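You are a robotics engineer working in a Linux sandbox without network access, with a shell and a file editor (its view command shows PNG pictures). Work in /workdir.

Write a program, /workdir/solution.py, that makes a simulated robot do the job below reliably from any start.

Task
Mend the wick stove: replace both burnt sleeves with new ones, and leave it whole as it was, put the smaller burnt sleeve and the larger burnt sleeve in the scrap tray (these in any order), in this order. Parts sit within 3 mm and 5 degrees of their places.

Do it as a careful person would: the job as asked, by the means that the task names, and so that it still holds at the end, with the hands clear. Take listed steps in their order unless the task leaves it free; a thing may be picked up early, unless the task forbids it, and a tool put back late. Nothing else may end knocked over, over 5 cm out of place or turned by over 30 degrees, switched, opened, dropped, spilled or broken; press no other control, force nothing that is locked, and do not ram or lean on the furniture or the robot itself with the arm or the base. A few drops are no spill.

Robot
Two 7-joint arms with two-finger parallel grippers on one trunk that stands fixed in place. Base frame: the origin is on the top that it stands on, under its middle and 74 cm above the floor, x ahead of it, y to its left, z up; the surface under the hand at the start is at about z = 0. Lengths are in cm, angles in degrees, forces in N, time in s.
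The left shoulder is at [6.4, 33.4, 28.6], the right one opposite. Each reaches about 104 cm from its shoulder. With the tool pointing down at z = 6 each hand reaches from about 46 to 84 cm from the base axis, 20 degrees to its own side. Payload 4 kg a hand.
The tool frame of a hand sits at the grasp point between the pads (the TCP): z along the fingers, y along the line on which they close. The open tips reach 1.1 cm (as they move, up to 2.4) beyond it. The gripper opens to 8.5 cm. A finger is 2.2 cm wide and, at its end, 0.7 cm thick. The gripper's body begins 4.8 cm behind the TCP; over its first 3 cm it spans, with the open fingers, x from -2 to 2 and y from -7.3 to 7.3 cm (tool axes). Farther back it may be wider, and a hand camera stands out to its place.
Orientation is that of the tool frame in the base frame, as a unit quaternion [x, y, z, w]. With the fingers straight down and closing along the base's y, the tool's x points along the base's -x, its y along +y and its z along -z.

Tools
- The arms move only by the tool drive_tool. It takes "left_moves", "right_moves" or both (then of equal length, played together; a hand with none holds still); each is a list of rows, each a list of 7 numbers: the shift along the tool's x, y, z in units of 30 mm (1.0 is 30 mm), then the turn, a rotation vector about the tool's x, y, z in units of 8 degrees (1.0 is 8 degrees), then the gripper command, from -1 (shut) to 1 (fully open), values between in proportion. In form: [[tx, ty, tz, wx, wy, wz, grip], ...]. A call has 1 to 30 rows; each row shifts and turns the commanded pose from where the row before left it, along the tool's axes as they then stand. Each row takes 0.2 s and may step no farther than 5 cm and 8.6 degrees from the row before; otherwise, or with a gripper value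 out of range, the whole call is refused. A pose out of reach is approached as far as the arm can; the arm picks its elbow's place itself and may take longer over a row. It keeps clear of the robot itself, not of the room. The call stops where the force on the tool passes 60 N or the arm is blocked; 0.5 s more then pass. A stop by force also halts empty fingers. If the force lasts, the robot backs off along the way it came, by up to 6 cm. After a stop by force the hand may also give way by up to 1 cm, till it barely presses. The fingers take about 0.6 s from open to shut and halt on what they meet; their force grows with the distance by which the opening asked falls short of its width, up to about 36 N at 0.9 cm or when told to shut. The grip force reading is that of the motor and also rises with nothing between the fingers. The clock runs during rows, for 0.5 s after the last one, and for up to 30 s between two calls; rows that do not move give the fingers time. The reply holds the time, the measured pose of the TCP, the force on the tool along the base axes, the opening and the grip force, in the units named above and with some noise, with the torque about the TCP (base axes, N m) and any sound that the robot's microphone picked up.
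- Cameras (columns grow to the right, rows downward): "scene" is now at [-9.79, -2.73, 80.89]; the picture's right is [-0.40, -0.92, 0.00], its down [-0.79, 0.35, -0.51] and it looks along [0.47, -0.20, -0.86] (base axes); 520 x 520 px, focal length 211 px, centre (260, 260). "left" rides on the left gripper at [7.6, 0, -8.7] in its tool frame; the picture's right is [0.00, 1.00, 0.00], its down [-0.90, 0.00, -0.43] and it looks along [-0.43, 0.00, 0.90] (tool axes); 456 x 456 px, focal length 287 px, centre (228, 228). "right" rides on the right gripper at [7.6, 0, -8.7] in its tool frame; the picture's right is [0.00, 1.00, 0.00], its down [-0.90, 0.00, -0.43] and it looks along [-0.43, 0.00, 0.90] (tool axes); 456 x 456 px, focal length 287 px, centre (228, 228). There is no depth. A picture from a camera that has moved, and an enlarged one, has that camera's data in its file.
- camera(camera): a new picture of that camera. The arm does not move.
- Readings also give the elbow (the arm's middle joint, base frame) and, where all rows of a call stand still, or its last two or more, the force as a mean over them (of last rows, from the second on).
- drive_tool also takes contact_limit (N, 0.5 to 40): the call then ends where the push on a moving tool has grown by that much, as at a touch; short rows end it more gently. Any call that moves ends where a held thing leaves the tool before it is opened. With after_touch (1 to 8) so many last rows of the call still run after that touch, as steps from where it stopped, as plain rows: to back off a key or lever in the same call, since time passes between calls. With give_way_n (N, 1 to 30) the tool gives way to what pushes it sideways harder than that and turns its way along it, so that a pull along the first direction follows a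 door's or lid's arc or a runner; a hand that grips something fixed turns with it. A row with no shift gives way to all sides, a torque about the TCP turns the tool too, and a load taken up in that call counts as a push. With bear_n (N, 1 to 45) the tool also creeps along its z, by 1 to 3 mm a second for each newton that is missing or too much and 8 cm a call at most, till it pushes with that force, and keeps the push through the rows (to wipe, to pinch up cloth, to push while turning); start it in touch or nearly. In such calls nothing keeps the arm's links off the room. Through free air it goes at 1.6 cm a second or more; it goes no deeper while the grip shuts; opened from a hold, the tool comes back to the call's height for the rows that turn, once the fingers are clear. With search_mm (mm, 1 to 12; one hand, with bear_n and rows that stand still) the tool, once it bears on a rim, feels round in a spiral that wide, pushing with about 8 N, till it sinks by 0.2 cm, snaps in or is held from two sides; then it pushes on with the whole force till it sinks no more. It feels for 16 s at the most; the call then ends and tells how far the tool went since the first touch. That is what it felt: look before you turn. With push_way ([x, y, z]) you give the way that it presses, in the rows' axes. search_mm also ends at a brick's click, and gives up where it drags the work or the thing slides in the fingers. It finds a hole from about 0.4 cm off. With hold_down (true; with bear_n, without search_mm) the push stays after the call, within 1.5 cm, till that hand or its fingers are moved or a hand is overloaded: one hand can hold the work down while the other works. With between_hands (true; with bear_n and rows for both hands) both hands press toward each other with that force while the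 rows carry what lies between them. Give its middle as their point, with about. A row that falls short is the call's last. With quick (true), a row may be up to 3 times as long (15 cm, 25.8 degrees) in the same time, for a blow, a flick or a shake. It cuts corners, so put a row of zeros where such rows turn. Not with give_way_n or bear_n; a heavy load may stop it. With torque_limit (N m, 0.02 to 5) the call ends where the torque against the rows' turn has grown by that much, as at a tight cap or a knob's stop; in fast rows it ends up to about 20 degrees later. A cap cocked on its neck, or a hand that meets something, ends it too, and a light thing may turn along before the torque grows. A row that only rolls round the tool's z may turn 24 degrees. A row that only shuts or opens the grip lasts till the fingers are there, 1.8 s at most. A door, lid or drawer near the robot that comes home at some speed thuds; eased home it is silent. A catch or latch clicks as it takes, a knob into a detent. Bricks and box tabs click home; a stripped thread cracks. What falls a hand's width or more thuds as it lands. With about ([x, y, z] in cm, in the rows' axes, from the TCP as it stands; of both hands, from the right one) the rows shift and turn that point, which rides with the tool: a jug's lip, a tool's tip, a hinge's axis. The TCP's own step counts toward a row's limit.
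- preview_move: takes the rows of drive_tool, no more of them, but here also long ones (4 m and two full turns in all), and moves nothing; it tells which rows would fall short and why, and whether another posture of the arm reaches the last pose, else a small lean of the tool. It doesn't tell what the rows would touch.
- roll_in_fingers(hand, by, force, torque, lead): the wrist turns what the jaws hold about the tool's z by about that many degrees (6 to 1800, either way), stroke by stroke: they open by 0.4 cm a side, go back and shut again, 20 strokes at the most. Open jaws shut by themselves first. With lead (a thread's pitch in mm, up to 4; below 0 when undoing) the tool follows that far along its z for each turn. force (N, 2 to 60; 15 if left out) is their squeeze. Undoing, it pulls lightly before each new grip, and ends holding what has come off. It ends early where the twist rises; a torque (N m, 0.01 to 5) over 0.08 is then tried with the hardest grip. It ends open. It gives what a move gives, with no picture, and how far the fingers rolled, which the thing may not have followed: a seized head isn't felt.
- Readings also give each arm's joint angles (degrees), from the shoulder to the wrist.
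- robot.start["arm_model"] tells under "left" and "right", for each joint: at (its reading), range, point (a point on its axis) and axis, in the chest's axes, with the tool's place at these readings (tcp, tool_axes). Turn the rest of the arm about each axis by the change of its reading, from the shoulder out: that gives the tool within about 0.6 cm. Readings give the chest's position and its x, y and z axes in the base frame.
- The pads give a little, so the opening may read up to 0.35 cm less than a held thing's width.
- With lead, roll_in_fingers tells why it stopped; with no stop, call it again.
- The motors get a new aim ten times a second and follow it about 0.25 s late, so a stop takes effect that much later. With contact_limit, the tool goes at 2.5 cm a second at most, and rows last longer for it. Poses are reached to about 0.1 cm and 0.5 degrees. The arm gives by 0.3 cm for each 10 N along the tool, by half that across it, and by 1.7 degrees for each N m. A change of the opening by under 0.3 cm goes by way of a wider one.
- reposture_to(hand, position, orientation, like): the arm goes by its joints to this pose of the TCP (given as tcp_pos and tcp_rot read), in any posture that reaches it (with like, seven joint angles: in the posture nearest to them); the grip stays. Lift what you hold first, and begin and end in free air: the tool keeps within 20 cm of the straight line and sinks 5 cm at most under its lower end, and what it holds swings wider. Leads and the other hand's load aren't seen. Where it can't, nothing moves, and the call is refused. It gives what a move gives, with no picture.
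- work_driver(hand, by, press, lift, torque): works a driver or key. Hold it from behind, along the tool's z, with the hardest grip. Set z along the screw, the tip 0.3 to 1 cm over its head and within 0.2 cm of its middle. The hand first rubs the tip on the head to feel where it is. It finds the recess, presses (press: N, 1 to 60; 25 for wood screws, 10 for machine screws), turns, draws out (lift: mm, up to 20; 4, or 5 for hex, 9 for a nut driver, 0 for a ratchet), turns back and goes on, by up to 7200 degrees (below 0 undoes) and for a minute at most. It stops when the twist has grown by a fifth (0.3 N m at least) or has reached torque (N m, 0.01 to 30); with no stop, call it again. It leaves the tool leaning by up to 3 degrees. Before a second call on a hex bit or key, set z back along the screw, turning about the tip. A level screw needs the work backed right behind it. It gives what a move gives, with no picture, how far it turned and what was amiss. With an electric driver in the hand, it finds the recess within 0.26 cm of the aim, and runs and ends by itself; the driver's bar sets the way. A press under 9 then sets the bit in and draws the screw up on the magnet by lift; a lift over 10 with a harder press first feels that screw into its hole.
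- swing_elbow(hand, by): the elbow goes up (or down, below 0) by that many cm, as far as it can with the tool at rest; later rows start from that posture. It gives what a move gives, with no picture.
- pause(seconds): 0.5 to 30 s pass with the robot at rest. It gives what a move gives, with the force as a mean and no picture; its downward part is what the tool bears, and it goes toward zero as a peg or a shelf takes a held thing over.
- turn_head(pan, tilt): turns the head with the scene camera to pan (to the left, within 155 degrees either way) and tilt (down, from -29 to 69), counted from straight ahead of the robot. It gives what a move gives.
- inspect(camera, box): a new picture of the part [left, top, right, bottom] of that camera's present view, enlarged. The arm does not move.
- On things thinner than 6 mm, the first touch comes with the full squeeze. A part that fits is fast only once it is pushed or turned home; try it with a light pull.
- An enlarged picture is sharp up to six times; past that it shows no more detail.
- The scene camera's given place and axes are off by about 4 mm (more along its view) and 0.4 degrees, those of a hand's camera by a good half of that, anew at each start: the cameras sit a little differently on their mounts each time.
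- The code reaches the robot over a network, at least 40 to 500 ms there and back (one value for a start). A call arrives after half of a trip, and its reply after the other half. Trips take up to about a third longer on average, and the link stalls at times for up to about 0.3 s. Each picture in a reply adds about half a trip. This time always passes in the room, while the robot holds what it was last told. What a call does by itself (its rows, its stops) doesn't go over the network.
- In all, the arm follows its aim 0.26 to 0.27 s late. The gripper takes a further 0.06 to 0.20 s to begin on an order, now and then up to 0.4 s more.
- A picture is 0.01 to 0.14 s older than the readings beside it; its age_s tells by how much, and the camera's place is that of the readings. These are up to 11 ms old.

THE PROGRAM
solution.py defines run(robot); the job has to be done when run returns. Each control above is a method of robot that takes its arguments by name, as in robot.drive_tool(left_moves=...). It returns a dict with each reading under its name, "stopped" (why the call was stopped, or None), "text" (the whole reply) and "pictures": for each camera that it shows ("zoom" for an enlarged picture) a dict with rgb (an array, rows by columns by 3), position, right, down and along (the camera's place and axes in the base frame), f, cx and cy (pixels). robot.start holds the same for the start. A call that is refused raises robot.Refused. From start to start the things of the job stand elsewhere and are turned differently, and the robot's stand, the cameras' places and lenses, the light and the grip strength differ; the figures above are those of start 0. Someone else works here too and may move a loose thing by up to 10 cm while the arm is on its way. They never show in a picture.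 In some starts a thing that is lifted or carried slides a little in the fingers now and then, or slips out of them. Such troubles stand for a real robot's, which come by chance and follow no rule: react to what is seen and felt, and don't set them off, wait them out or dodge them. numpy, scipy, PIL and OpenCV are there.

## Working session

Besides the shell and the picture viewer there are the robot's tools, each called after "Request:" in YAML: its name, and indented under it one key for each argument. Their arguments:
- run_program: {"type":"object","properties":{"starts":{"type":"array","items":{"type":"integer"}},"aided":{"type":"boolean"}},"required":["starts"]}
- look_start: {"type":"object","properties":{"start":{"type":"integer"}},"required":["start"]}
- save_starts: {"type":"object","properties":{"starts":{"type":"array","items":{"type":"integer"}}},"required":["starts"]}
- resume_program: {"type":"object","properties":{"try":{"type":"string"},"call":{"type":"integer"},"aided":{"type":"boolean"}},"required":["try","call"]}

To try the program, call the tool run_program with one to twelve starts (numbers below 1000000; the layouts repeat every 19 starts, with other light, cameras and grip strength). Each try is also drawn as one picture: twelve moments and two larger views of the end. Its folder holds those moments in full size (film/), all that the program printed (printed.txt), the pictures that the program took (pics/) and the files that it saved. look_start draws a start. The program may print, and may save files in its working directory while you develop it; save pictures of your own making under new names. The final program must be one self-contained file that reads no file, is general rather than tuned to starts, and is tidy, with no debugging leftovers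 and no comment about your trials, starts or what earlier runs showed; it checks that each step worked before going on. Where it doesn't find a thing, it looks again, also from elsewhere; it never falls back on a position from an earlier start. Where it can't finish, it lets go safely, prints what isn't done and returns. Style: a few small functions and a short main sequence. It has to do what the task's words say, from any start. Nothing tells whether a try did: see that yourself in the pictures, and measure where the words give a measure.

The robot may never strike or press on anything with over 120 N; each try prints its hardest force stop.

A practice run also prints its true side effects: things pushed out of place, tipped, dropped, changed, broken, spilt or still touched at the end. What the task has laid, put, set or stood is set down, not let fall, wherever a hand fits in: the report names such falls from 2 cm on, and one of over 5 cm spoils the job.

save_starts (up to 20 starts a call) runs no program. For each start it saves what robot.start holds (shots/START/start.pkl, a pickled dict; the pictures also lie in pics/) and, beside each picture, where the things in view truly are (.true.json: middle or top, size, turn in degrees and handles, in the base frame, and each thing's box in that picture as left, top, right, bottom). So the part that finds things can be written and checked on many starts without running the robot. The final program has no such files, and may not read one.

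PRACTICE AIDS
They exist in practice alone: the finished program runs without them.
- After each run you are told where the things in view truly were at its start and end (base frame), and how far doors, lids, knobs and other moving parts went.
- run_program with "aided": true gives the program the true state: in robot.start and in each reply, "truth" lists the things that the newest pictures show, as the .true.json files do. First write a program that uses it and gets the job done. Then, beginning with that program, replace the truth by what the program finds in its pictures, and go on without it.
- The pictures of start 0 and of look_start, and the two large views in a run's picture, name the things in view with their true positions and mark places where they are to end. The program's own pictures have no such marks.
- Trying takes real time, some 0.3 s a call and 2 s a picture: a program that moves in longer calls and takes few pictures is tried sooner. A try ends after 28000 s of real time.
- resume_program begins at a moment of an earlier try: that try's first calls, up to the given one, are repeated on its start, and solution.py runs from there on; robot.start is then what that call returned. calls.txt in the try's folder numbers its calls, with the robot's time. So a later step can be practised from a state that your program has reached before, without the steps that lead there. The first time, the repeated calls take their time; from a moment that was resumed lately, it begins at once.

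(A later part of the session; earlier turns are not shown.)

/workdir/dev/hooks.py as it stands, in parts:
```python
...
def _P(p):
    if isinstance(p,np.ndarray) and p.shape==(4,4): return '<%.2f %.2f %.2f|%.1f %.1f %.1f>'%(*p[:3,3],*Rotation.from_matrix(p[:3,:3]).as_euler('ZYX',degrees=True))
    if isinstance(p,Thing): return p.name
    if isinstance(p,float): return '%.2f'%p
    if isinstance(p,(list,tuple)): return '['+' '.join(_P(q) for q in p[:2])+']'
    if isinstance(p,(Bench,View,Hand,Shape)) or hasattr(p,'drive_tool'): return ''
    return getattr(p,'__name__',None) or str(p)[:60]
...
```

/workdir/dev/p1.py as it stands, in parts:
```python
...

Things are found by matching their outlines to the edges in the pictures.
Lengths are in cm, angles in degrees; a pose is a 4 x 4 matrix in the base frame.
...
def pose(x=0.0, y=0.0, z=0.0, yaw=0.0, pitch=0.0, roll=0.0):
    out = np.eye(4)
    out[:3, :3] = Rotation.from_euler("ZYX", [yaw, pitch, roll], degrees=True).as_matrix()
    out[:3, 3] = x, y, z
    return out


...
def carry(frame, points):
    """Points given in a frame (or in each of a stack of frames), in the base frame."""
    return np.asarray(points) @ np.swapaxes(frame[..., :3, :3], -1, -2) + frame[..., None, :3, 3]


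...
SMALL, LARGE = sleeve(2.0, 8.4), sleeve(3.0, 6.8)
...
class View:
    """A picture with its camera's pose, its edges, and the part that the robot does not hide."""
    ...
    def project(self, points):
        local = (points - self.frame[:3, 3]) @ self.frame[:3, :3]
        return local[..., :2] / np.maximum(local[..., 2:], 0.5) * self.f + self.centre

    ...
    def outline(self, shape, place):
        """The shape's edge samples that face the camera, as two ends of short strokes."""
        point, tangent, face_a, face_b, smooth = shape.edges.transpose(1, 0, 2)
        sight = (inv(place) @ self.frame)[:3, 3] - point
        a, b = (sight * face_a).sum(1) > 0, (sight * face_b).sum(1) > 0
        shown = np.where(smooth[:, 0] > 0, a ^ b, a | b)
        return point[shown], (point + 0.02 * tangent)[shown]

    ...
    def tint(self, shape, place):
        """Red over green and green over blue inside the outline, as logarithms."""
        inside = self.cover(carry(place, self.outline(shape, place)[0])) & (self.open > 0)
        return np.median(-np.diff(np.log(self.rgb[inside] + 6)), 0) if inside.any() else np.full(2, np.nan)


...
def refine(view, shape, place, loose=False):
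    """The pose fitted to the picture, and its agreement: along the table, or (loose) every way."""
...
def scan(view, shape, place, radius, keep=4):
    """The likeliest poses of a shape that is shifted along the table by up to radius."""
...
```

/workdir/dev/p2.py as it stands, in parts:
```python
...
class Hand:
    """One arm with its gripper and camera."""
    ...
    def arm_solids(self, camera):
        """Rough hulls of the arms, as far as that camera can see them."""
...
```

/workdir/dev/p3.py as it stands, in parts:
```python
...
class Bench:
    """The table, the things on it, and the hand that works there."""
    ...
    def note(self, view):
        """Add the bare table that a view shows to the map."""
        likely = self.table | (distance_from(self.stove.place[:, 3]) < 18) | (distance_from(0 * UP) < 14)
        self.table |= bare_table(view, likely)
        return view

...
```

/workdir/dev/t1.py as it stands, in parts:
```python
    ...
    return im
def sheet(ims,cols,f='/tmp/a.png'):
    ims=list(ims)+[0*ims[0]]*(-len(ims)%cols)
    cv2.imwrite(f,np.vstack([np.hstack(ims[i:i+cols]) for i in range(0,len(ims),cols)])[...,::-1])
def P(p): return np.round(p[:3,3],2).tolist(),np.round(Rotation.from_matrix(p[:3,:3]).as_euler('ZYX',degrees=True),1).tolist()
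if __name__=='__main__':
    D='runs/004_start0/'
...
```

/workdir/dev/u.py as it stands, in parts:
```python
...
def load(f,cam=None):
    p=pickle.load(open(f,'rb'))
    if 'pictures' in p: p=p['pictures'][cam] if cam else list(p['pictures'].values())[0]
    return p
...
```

```bash
cd /workdir; tail -16 runs/007_start0/log.txt | cut -c1-170; cat > dev/rp.py <<'E'
"""tools on a recorded run"""
import sys,glob,time,pickle,os,re; sys.path.insert(0,'/workdir/dev')
for f in ('p1','p2','p3'): exec(open(f'/workdir/dev/{f}.py').read())
def rec(d):
    return pickle.load(open(glob.glob(f'/workdir/runs/{d}/rec.pkl')[0],'rb'))
def full(o):
    o=dict(o); o['pictures']={c:{**p,'rgb':cv2.imdecode(p['rgb'],1)} for c,p in o['pictures'].items()}; return o
def mount_of(d):
    m=re.findall(r'mount <(.*)>',open(glob.glob(f'/workdir/runs/{d}/log.txt')[0]).read())
    return pose(*map(float,m[-1].replace('|',' ').split())) if m else np.eye(4)
def hand_at(R,n,side):
    class R0: start=R[0][2]
    h=Hand(R0,side); h.reading=[r[2] for r in R[:n+1] if 'clock' in r[2]][-1]; return h
def view_at(R,n,mount=np.eye(4)):
    cam=R[n][1]['camera']; h=hand_at(R,n,cam if cam!='scene' else 'right')
    v=View(list(full(R[n][2])['pictures'].values())[0],list(h.arm_solids(cam)),mount if cam!='scene' else np.eye(4)); v.truth=R[n][2].get('truth'); v.hand=h; return v
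def draw(v,items=(),k=1.0,text=''):
    im=(255*(v.rgb/255)**.8).astype('u1')
    if items: im[cv2.morphologyEx(v.open,cv2.MORPH_GRADIENT,np.ones((2,2)))>0]=(0,160,255)
    im=cv2.resize(im,None,fx=k,fy=k,interpolation=cv2.INTER_AREA)
    for sh,pl in items:
        for u in v.project(carry(pl,v.outline(sh,pl)[0])): cv2.circle(im,tuple(((u+.5)*k*16-8).astype(int)),8,(255,0,255),-1,cv2.LINE_AA,4)
    cv2.putText(im,text,(4,14),0,.5,(255,255,0),1,cv2.LINE_AA)
    return im
def sheet(ims,cols,f='/tmp/a.png'):
    ims=[cv2.resize(i,ims[0].shape[1::-1],interpolation=cv2.INTER_AREA) for i in ims]; ims+=[0*ims[0]]*(-len(ims)%cols)
    cv2.imwrite(f,np.vstack([np.hstack(ims[i:i+cols]) for i in range(0,len(ims),cols)])[...,::-1])
def P(p): return '<%.2f %.2f %.2f|%.1f %.1f %.1f>'%(*p[:3,3],*Rotation.from_matrix(p[:3,:3]).as_euler('ZYX',degrees=True))
if __name__=='__main__':
    ims=[]
    for a in sys.argv[1:]:
        if not a.isdigit(): R=rec(a); d=a; continue
        n=[i for i in range(int(a),len(R)) if R[i][0] in('camera','inspect')][0]
        ims.append(draw(view_at(R,n),k=.8,text=f'{d} #{n}'))
    sheet(ims,min(4,len(ims)))
E
```

```text
   < check_hold None larger burnt sleeve <-0.06 0.06 -4.89|0.1 0.0 0.3> err [-0.   -0.08 -0.09] tilt 0
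   #79 drive t 195.6 <-4.94 20.12 7.06|105.0 0.1 -0.5> F [-0.4, 0.5, -0.3] gap 5.91 J7 5.6 
   #80 drive t 196.7 <-5.01 20.05 6.95|105.0 0.1 -0.5> F [0.1, 0.1, -0.7] gap 5.91 J7 5.5 
  < hover <-4.98 20.07 4.89|104.9 -0.0 179.7> 
  > lower  <-4.98 20.07 4.89|104.9 -0.0 179.7>
   #81 drive t 197.7 <-4.98 20.07 6.36|105.0 -0.3 -0.0> F [0.6, 0.6, -0.4] gap 5.91 J7 5.9 
   #82 drive t 200.4 <-5.06 20.08 4.84|105.0 0.1 -0.5> F [0.7, -1.3, 0.5] gap 5.91 J7 4.1 3.5 TOUCH
  < lower True 
  > release 
   #83 drive t 201.7 <-5.07 20.08 4.84|105.0 0.1 -0.5> F [-0.1, -0.3, -0.7] gap 8.05 J7 4.1 
   #84 drive t 203.9 <-5.07 20.05 13.87|105.0 0.1 -0.5> F [-0.2, -0.7, 0.8] gap 8.05 J7 3.6 
  > spot  larger burnt sleeve 13
   #85 camera right
   < sightings [] larger burnt sleeve
  MISHAP the larger burnt sleeve does not stand where it was put
cpu 219.681779275
```

```bash
cd /workdir; cat > /tmp/t.py <<'E'
import sys; sys.path.insert(0,'/workdir/dev')
from rp import *
d='007_start0';R=rec(d);M=mount_of(d)
v=view_at(R,85,M); g=pose(-5,20.07,0)
s,p=refine(v,LARGE,g); print(s,P(p),v.tint(LARGE,p))
t=time.time();print([(round(s,2),P(p)) for s,p in scan(v,LARGE,g,13)],time.time()-t)
b=Bench(); b.stove.place=pose(12,-10.6)
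t=time.time()
for n in range(1,84):
    if R[n][0]=='camera': b.note(view_at(R,n,M))
print(time.time()-t)
sheet([draw(v,[(LARGE,p)]),cv2.cvtColor(b.table[::-1,::-1].astype('u1')[:,40:210]*255,8)],2)
E
python3 /tmp/t.py
```

```text
0.8208529974173315 <-5.07 20.08 0.00|0.0 0.0 0.0> [0.1133287  0.22314358]
[(np.float64(0.78), '<-5.00 20.07 0.00|0.0 0.0 0.0>'), (np.float64(0.29), '<-2.86 9.55 0.00|0.0 0.0 0.0>'), (np.float64(0.26), '<-2.68 9.19 0.00|0.0 0.0 0.0>'), (np.float64(0.25), '<4.09 9.55 0.00|0.0 0.0 0.0>')] 0.7129080295562744
2.0639655590057373
```

View /tmp/a.png

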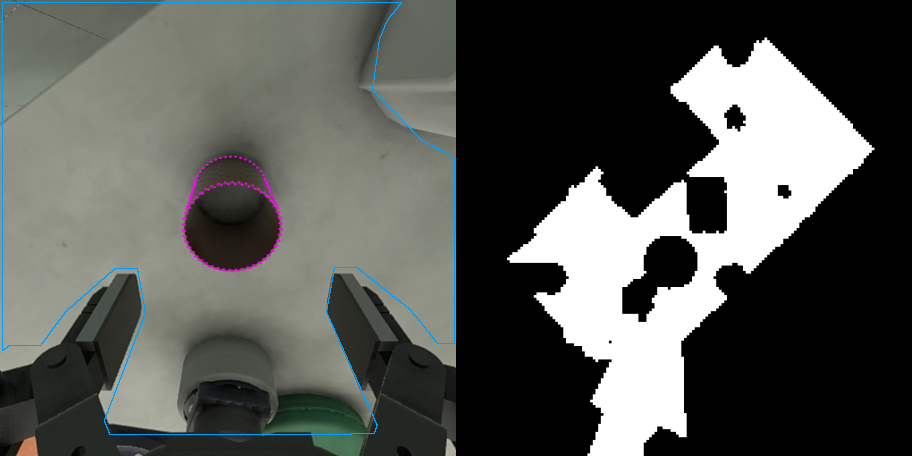

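```bash
cd /workdir; ls; ls dev runs; wc -l dev/*.py; cat dev/build.sh; cat dev/p1.py
```

```text
dev
pics
runs
shots
solution.py
start0
dev:
base.py
build.sh
e1.py
e2.py
e3.py
hooks.py
meas.py
mont.py
ortho.py
p1.py
p2.py
p3.py
rp.py
solids.py
t1.py
t2.py
t3.py
u.py

runs:
002_start18
003_start0
004_start0
005_start0
005_start1
005_start2
005_start3
005_start4
005_start5
005_start6
005_start7
005_start8
005_start9
006_start10
006_start13
006_start15
006_start18
006_start37
007_start0
   56 dev/base.py
   19 dev/e1.py
   36 dev/e2.py
   21 dev/e3.py
   61 dev/hooks.py
   65 dev/meas.py
    9 dev/mont.py
   14 dev/ortho.py
  310 dev/p1.py
  134 dev/p2.py
  432 dev/p3.py
   35 dev/rp.py
   19 dev/solids.py
   29 dev/t1.py
   19 dev/t2.py
   15 dev/t3.py
   13 dev/u.py
 1287 total
cd /workdir; cat dev/p1.py dev/p2.py dev/p3.py > solution.py; [ "$1" = final ] || cat dev/hooks.py >> solution.py; python3 -m py_compile solution.py; rm -rf __pycache__
"""Mend the wick stove: take it apart, fit the new sleeves, rebuild it, scrap the burnt ones.

Things are found by matching their outlines to the edges in the pictures.
Lengths are in cm, angles in degrees; a pose is a 4 x 4 matrix in the base frame.
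"""
from dataclasses import dataclass
from itertools import product

import cv2
import numpy as np
from numpy.linalg import inv, norm
from scipy import ndimage
from scipy.spatial.transform import Rotation

UP = np.array([0.0, 0.0, 1.0])


class Mishap(Exception):
    """A step did not work."""


# ---------------------------------------------------------------- poses

def pose(x=0.0, y=0.0, z=0.0, yaw=0.0, pitch=0.0, roll=0.0):
    out = np.eye(4)
    out[:3, :3] = Rotation.from_euler("ZYX", [yaw, pitch, roll], degrees=True).as_matrix()
    out[:3, 3] = x, y, z
    return out


def moved(frame, by):
    out = frame.copy()
    out[:3, 3] += by
    return out


def carry(frame, points):
    """Points given in a frame (or in each of a stack of frames), in the base frame."""
    return np.asarray(points) @ np.swapaxes(frame[..., :3, :3], -1, -2) + frame[..., None, :3, 3]


def heading(vector):
    return np.degrees(np.arctan2(vector[1], vector[0]))


def wrap(angle, period=360.0):
    return (angle + period / 2) % period - period / 2


def tilt(frame):
    return np.degrees(np.arccos(np.clip(frame[2, 2], -1, 1)))


def spokes(angles):
    angles = np.radians(angles)
    return np.stack([np.cos(angles), np.sin(angles), 0 * angles], -1)


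# ---------------------------------------------------------------- shapes

def edges(point, tangent, face_a, face_b, smooth=0.0):
    """Edge samples: place, direction, the normals of both faces, and whether only a contour."""
    return np.stack(np.broadcast_arrays(point, tangent, face_a, face_b, smooth), -2).reshape(-1, 5, 3)


def rim(radius, z, up=1, out=1, at=0.0):
    """A round edge between a flat face (up or down) and a wall (facing out or in)."""
    angles = np.linspace(0, 360, int(12 + 12 * radius), endpoint=False)
    return edges(at + radius * spokes(angles) + z * UP, spokes(angles + 90), up * UP, out * spokes(angles))


def flank(radius, low, high, at=0.0, spacing=0.45):
    angles = np.arange(0.0, 360, 10)[:, None]
    points = at + radius * spokes(angles) + np.arange(low + 0.2, high, spacing)[:, None] * UP
    return edges(points, UP, spokes(angles - 5), spokes(angles + 5), 1.0)


def ridges(angle, start, end, half_width, z, up=1, out=1):
    """The two long edges of a level bar."""
    along, across = spokes(angle), np.array([[1], [-1]]) * spokes(angle + 90)
    points = np.arange(start, end, 0.5)[:, None, None] * along + half_width * across + z * UP
    return edges(points, along, up * UP, out * across)


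@dataclass(eq=False)
class Shape:
    """A kind of thing; its origin is the middle of its foot."""
    edges: np.ndarray
    radius: float
    height: float
    period: float = 0.0        # turn after which it looks the same, 0 if round
    seat: float = 0.0          # height of its foot in the whole stove
    grip: tuple = (0.0, 0.0)   # where the TCP goes: out from the axis, up from the foot
    width: float = 0.0         # what the fingers close on
    least: float = 0.3         # agreement with a picture from which on it counts as seen


def sleeve(radius, height):
    lines = [rim(radius, height), rim(radius - 0.12, height, out=0), flank(radius, 0, height),
             rim(radius, 0, up=-1), rim(radius - 0.12, 0, up=-1, out=0)]
    return Shape(np.vstack(lines), radius, height, seat=8.5, grip=(0, height - 2.0), width=2 * radius)


def pan_support():
    lines = []
    for z, up in ((0.8, 1), (0.0, -1)):
        lines += [rim(6.9, z, up), rim(6.0, z, up, out=-1)] + [rim(1.05, z, up, at=post) for post in POSTS]
    lines += [rim(0.48, 0.8, out=0, at=post) for post in POSTS]
    for angle in (0, 120, 240):
        lines += [ridges(angle, 2.2, 6.6, 0.4, 1.95), ridges(angle, 2.2, 5.8, 0.4, 0.85, up=-1)]
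    return Shape(np.vstack(lines), 8.9, 2.0, period=120, seat=19.6, grip=(3.1, 2.7), width=0.8)


def flame_spreader():
    lines = [rim(2.9, 0.95), rim(2.9, 0.7, up=-1), rim(0.6, 2.7), flank(0.7, 1.4, 2.6)]
    return Shape(np.vstack(lines), 2.9, 2.7, seat=16.2, grip=(0, 4.0), width=1.4)


def stove_body():
    lines = [rim(9.1, 2.6), rim(3.72, 9.05), rim(3.27, 9.05, out=-1)]
    for post in POSTS:
        lines += [flank(0.6, 5, 19.6, at=post, spacing=0.9), rim(0.6, 19.6, at=post)]
    return Shape(np.vstack(lines), 9.6, 21.6, period=120)


def scrap_tray():
    lines = [ridges(0, -8, 8.1, 6.5, 2.6), ridges(90, -5, 5.1, 9.5, 2.6)]
    return Shape(np.vstack(lines), 11.0, 2.6, period=180)


POSTS = 7.8 * spokes(np.array([60.0, 180.0, 300.0]))
SMALL, LARGE = sleeve(2.0, 8.4), sleeve(3.0, 6.8)
SUPPORT, SPREADER, BODY, TRAY = pan_support(), flame_spreader(), stove_body(), scrap_tray()


# ---------------------------------------------------------------- pictures

class View:
    """A picture with its camera's pose, its edges, and the part that the robot does not hide."""

    def __init__(self, picture, solids, mount=np.eye(4)):
        given = np.eye(4)
        given[:3] = np.column_stack([picture[key] for key in ("right", "down", "along", "position")])
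        self.frame = given @ mount
        self.f, self.centre = picture["f"], np.array([picture["cx"], picture["cy"]]) - 0.5
        self.rgb = picture["rgb"].astype(np.float32)
        tone = cv2.GaussianBlur(np.sqrt(self.rgb + 8), (0, 0), 0.9)
        gx, gy = cv2.Scharr(tone, -1, 1, 0) / 32, cv2.Scharr(tone, -1, 0, 1) / 32
        # Edge direction (as a doubled angle) and edge energy.
        self.tensor = np.dstack([(gx * gx - gy * gy).sum(2), (2 * gx * gy).sum(2), (gx * gx + gy * gy).sum(2)])
        self.grain = 6 * np.median(self.tensor[..., 2]) + 0.004
        self.slant = self.tensor[..., :2] / (self.tensor[..., 2:] + self.grain)
        self.open = np.zeros(self.rgb.shape[:2], np.uint8)
        self.open[2:-2, 2:-2] = 1
        for solid in solids:
            self.open[self.cover(solid)] = 0

    def project(self, points):
        local = (points - self.frame[:3, 3]) @ self.frame[:3, :3]
        return local[..., :2] / np.maximum(local[..., 2:], 0.5) * self.f + self.centre

    def pixel_size(self, point):
        return max((point - self.frame[:3, 3]) @ self.frame[:3, 2], 5.0) / self.f

    def cover(self, points):
        """The pixels inside the hull of some points."""
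        mask = np.zeros_like(self.open)
        points = points[(points - self.frame[:3, 3]) @ self.frame[:3, 2] > 0.5]
        if len(points):
            cv2.fillConvexPoly(mask, cv2.convexHull(np.rint(self.project(points)).astype(np.int32)), 1)
        return mask > 0

    def outline(self, shape, place):
        """The shape's edge samples that face the camera, as two ends of short strokes."""
        point, tangent, face_a, face_b, smooth = shape.edges.transpose(1, 0, 2)
        sight = (inv(place) @ self.frame)[:3, 3] - point
        a, b = (sight * face_a).sum(1) > 0, (sight * face_b).sum(1) > 0
        shown = np.where(smooth[:, 0] > 0, a ^ b, a | b)
        return point[shown], (point + 0.02 * tangent)[shown]

    def strokes(self, outline, places):
        """Pixels and unit normals of an outline."""
        start, end = (self.project(carry(places, points)) for points in outline)
        way = (end - start) / (norm(end - start, axis=-1, keepdims=True) + 1e-9)
        return start, way[..., ::-1] * [1, -1]

    def agreement(self, shape, places):
        """How well the picture's edges follow the shape (0 to 1), for each of some similar poses."""
        pixels, normals = self.strokes(self.outline(shape, places[len(places) // 2]), places)
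        seen = sample(self.open, pixels, cv2.INTER_NEAREST)
        along = np.maximum((sample(self.slant, pixels) * doubled(normals)).sum(-1), 0)
        return (along ** 2 * seen).sum(-1) / np.maximum(seen.sum(-1), 0.6 * seen.shape[-1])

    def nearest_edges(self, outline, place, reach):
        """For each outline sample: the edge found within reach pixels, its normal and its weight."""
        pixels, normals = self.strokes(outline, place)
        steps = np.arange(-reach, reach + 0.1, 0.2)
        probes = pixels[:, None] + steps[:, None] * normals[:, None]
        tensor = sample(self.tensor, probes, cv2.INTER_CUBIC)
        power = np.maximum((tensor[..., :2] * doubled(normals)[:, None]).sum(-1), 0)
        peaks = (power == ndimage.maximum_filter1d(power, 9, mode="nearest")) & (power > 0.6 * tensor[..., 2])
        peaks[:, [0, -1]] = False
        power = power * peaks * sample(self.open, probes, cv2.INTER_NEAREST)
        trust = power / (power + 2 * self.grain)
        best = np.arange(len(pixels)), np.argmax(trust * power ** 0.12 * np.exp(-(steps / reach) ** 2), 1)
        return probes[best], normals, trust[best]

    def tint(self, shape, place):
        """Red over green and green over blue inside the outline, as logarithms."""
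        inside = self.cover(carry(place, self.outline(shape, place)[0])) & (self.open > 0)
        return np.median(-np.diff(np.log(self.rgb[inside] + 6)), 0) if inside.any() else np.full(2, np.nan)


def sample(image, pixels, method=cv2.INTER_LINEAR):
    return cv2.remap(image, np.clip(pixels, -9, 9999).astype(np.float32), None, method)


def doubled(normals):
    x, y = normals[..., 0], normals[..., 1]
    return np.stack([x * x - y * y, 2 * x * y], -1)


def fit(views, shape, model, spread):
    """The numbers x that lay the shape on each view's edges; model(x) gives its pose for each view."""
    spread = np.asarray(spread, float)
    x = np.zeros(len(spread))
    for reach in (7, 5, 3.5, 2.5, 2):
        outlines = [view.outline(shape, place) for view, place in zip(views, model(x * spread))]
        found = [view.nearest_edges(outline, place, reach)
                 for view, outline, place in zip(views, outlines, model(x * spread))]
        targets, normals, trust = (np.concatenate(column) for column in zip(*found))

        def misses(y):
            pixels = [view.project(carry(place, outline[0]))
                      for view, outline, place in zip(views, outlines, model(y * spread))]
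            return ((np.vstack(pixels) - targets) * normals).sum(1)

        miss, step = misses(x), 0 * x
        slope = np.column_stack([(misses(x + 1e-3 * unit) - miss) / 1e-3 for unit in np.eye(len(x))])
        for _ in range(6):
            weighted = slope.T * trust / (1 + ((miss + slope @ step) / (0.3 * reach)) ** 2)
            step = -np.linalg.solve(weighted @ slope + np.eye(len(x)), weighted @ miss + x)
        x = x + step
    return x * spread


def refine(view, shape, place, loose=False):
    """The pose fitted to the picture, and its agreement: along the table, or (loose) every way."""
    middle = pose(*carry(place, [shape.height / 2 * UP])[0])
    spread = [1, 1, 0.5 * loose, 5 * bool(shape.period), 4 * loose, 4 * loose]

    def model(x):
        return [middle @ pose(*x) @ inv(middle) @ place]

    places = np.array(model(fit([view], shape, model, spread)))
    return view.agreement(shape, places)[0], places[0]


def scan(view, shape, place, radius, keep=4):
    """The likeliest poses of a shape that is shifted along the table by up to radius."""
    step = 2.5 * view.pixel_size(place[:3, 3] + shape.height / 2 * UP)
    patch = np.array([moved(place, [x * step, y * step, 0]) for x, y in product(range(-5, 6), repeat=2)])
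    count = int(radius / (11 * step) + 0.5)
    hits = []
    for shift in 11 * step * np.array(list(product(range(-count, count + 1), range(-count, count + 1), [0]))):
        pixel = view.project(place[:3, 3] + shift + shape.height / 2 * UP)
        if norm(shift) < radius + 8 * step and 0 < pixel.min() and pixel.max() < len(view.rgb):
            places = patch.copy()
            places[:, :3, 3] += shift
            scores = view.agreement(shape, places)
            hits.append((scores.max(), places[scores.argmax()]))
    return sorted(hits, key=lambda hit: -hit[0])[:keep]


# ---------------------------------------------------------------- the table

CORNER = np.array([-60, -110])
CELLS = np.dstack([*(np.indices((170, 220)) + CORNER[:, None, None]), np.zeros((170, 220))])


def distance_to(mask):
    return ndimage.distance_transform_edt(~mask)


def distance_from(point):
    return norm(CELLS[..., :2] - point[:2], axis=-1)


def footprint(points):
    mask = np.zeros(CELLS.shape[:2], np.uint8)
    cv2.fillConvexPoly(mask, cv2.convexHull(np.rint(points[:, 1::-1] - CORNER[::-1]).astype(np.int32)), 1)
    return mask > 0


def bare_table(view, likely):
    """The cells that a view shows as bare table: even, and one in colour with the likely cells."""
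    pixels = view.project(CELLS)
    tone = np.log(cv2.GaussianBlur(view.rgb, (0, 0), 1.2) + 15)
    rough = cv2.morphologyEx(tone, cv2.MORPH_GRADIENT, np.ones((3, 3))).max(2) > 0.075
    blots, _ = ndimage.label(rough)
    rough &= np.bincount(blots.ravel())[blots] > 40
    even = sample(cv2.erode(view.open * ~rough, np.ones((3, 3))), pixels, cv2.INTER_NEAREST) > 0
    tint = sample(cv2.GaussianBlur(-np.diff(tone), (0, 0), 1.5), pixels)
    grey = even & (abs(tint).max(2) < 0.25)
    if (grey & likely).sum() < 30:
        return np.zeros_like(even)
    bare = grey & (norm(tint - np.median(tint[grey & likely], 0), axis=2) < 0.07)
    pieces, count = ndimage.label(distance_to(~bare) > 1.5)
    support = np.bincount(pieces[likely], minlength=count + 1)
    return bare & ndimage.binary_dilation((pieces > 0) & (support[pieces] >= 15), iterations=2)
```

```bash
cd /workdir; cat dev/p2.py
```

```text
# ---------------------------------------------------------------- the robot

FLIP = np.diag([1.0, -1.0, -1.0, 1.0])   # tool down, with its camera on the side of +x
WRIST = np.array([0, 0, -31.0, 1])
FULL_OPEN = 8.5


def tool_pose(reading, side):
    out = pose(*reading[side + "_tcp_pos"])
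    out[:3, :3] = Rotation.from_quat(reading[side + "_tcp_rot"]).as_matrix()
    return out


def finger_reach(gap):
    """How far the finger tips stand out beyond the TCP."""
    return np.sqrt(5.7 ** 2 - (gap / 2 - 0.6) ** 2) - 3.3


def gripper_solids(gap):
    """Corner points of the fingers, their links and the palm, in the tool frame."""
    tip, pad = finger_reach(gap), gap / 2
    profiles = [(1.15, [(pad, tip), (pad + 0.9, tip), (pad + 1.6, tip - 2.5), (pad + 1.6, tip - 5), (pad, tip - 5)]),
                (1.7, [(pad + 0.3, tip - 4.4), (pad + 2.0, tip - 4.4), (7.2, -7.5), (0.8, -7.5)]),
                (3.0, [(0, -6.0), (3.5, -6.0), (3.5, -7), (0, -7)])]
    return [np.array([(x, side * y, z) for x in (-half, half) for y, z in corners])
            for half, corners in profiles for side in (1, -1)]


def hand_balls(gap):
    """Balls (x, y, z, radius in the tool frame) that fill the fingers, cameras and wrist."""
    paired = [(0, gap / 2 + 0.3, finger_reach(gap) - 1.1, 1.1), (0, gap / 2 + 0.9, -2.5, 1.4),
              (0, 5.3, -6.8, 2.1), (5.5, 3, -16, 2.5)]
    single = [(7.6, 0, -10, 2.5), (0, 0, -11, 4), (0, 0, -17, 4.7), (0, 0, -24, 5), (0, 0, -31, 6)]
    return np.array(single + [(x, side * y, z, r) for x, y, z, r in paired for side in (1, -1)])


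def rows_between(start, end, step, opening):
    """Rows for drive_tool along a straight line."""
    change = inv(start) @ end
    turn = Rotation.from_matrix(change[:3, :3]).as_rotvec(degrees=True)
    count = int(max(norm(change[:3, 3]) / step, norm(turn) / 8)) + 1
    shifts = Rotation.from_rotvec(-np.outer(range(count), turn) / count, degrees=True).apply(change[:3, 3])
    return [[*map(float, np.r_[shift / 3, turn / 8] / count), 2 * opening / FULL_OPEN - 1] for shift in shifts]


class Hand:
    """One arm with its gripper and camera."""

    def __init__(self, robot, side):
        self.robot, self.side, self.reading = robot, side, robot.start
        models = robot.start["arm_model"]
        self.shoulders = {name: np.add(models[name]["point"][1], robot.start["chest position"])
                          for name in ("left", "right")}
        self.shoulder = self.shoulders[side]
        self.roll_sign = -np.sign(np.dot(models[side]["axis"][6], self.pose[:3, 2]))
        self.opening, self.mount = FULL_OPEN, np.eye(4)

    @property
    def pose(self):
        return tool_pose(self.reading, self.side)

    @property
    def gap(self):
        return self.reading[self.side + "_finger_gap"]

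    def drive(self, rows, **limits):
        """Play rows; False if they were cut short."""
        for first in range(0, len(rows), 30):
            self.reading = self.robot.drive_tool(**{self.side + "_moves": rows[first:first + 30]}, **limits)
            if self.reading["stopped"] or "out of reach" in self.reading["text"]:
                return False
        return True

    def move(self, *goals, step=3.2, **limits):
        path = [self.pose, *goals, goals[-1]]
        return self.drive([row for leg in zip(path, path[1:]) for row in rows_between(*leg, step, self.opening)],
                          **limits)

    def settle(self, goal):
        """Go a short way, exactly."""
        for _ in range(3):
            if not self.move(goal, step=1.0) or norm((self.pose - goal)[:3] @ [0, 0, 4, 1]) < 0.08:
                break

    def grip(self, opening):
        self.opening = float(opening)
        self.move(self.pose)

    def bearing(self, place):
        return heading(place[:3, 3] - self.shoulder)

    def roll_to(self, goal):
        """The turn about the vertical that leads to goal, and about where the last joint then stands."""
        joint = self.roll_sign * self.reading[self.side + "_joint angles"][6]
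        joint -= wrap(self.bearing(goal) - self.bearing(self.pose))
        end = wrap(joint + heading(goal[:, 1]) - heading(self.pose[:, 1]))
        return end - joint, end

    def overreach(self, goal):
        """By how much the wrist would be too far from the shoulder (or, below 0, too near)."""
        span = norm((goal @ WRIST)[:3] - self.shoulder)
        return span - np.clip(span, 25.3, 71.0)

    def leaned(self, goal):
        """The pose, leaned about the TCP just enough to be in reach."""
        pivot = pose(*goal[:3, 3], self.bearing(goal))
        for _ in range(20):
            goal = pivot @ pose(pitch=-1.5 * np.sign(self.overreach(goal))) @ inv(pivot) @ goal
        return goal

    def arm_solids(self, camera):
        """Rough hulls of the arms, as far as that camera can see them."""
        ball = np.array([way / norm(way) for way in product((-1.0, 0.0, 1.0), repeat=3) if any(way)])
        for side, shoulder in self.shoulders.items():
            tool = tool_pose(self.reading, side)
            joints = [(*shoulder[:2], 2, 5.5), (*shoulder, 9), (*self.reading[side + "_elbow"], 9)]
            if side == camera:
                yield from (carry(tool, solid) for solid in gripper_solids(self.gap))
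            else:
                joints += [(*(tool @ WRIST)[:3], 7), (*carry(tool, [-4 * UP])[0], 8.5)]
            for link in zip(joints, joints[1:]):
                yield np.vstack([spot[:3] + spot[3] * ball for spot in np.linspace(*link, 8)])

    def picture(self, camera=None):
        camera = camera or self.side
        return self.robot.camera(camera=camera)["pictures"][camera], list(self.arm_solids(camera))

    def look(self):
        return View(*self.picture(), self.mount)

    def overview(self):
        return View(*self.picture("scene"))
```

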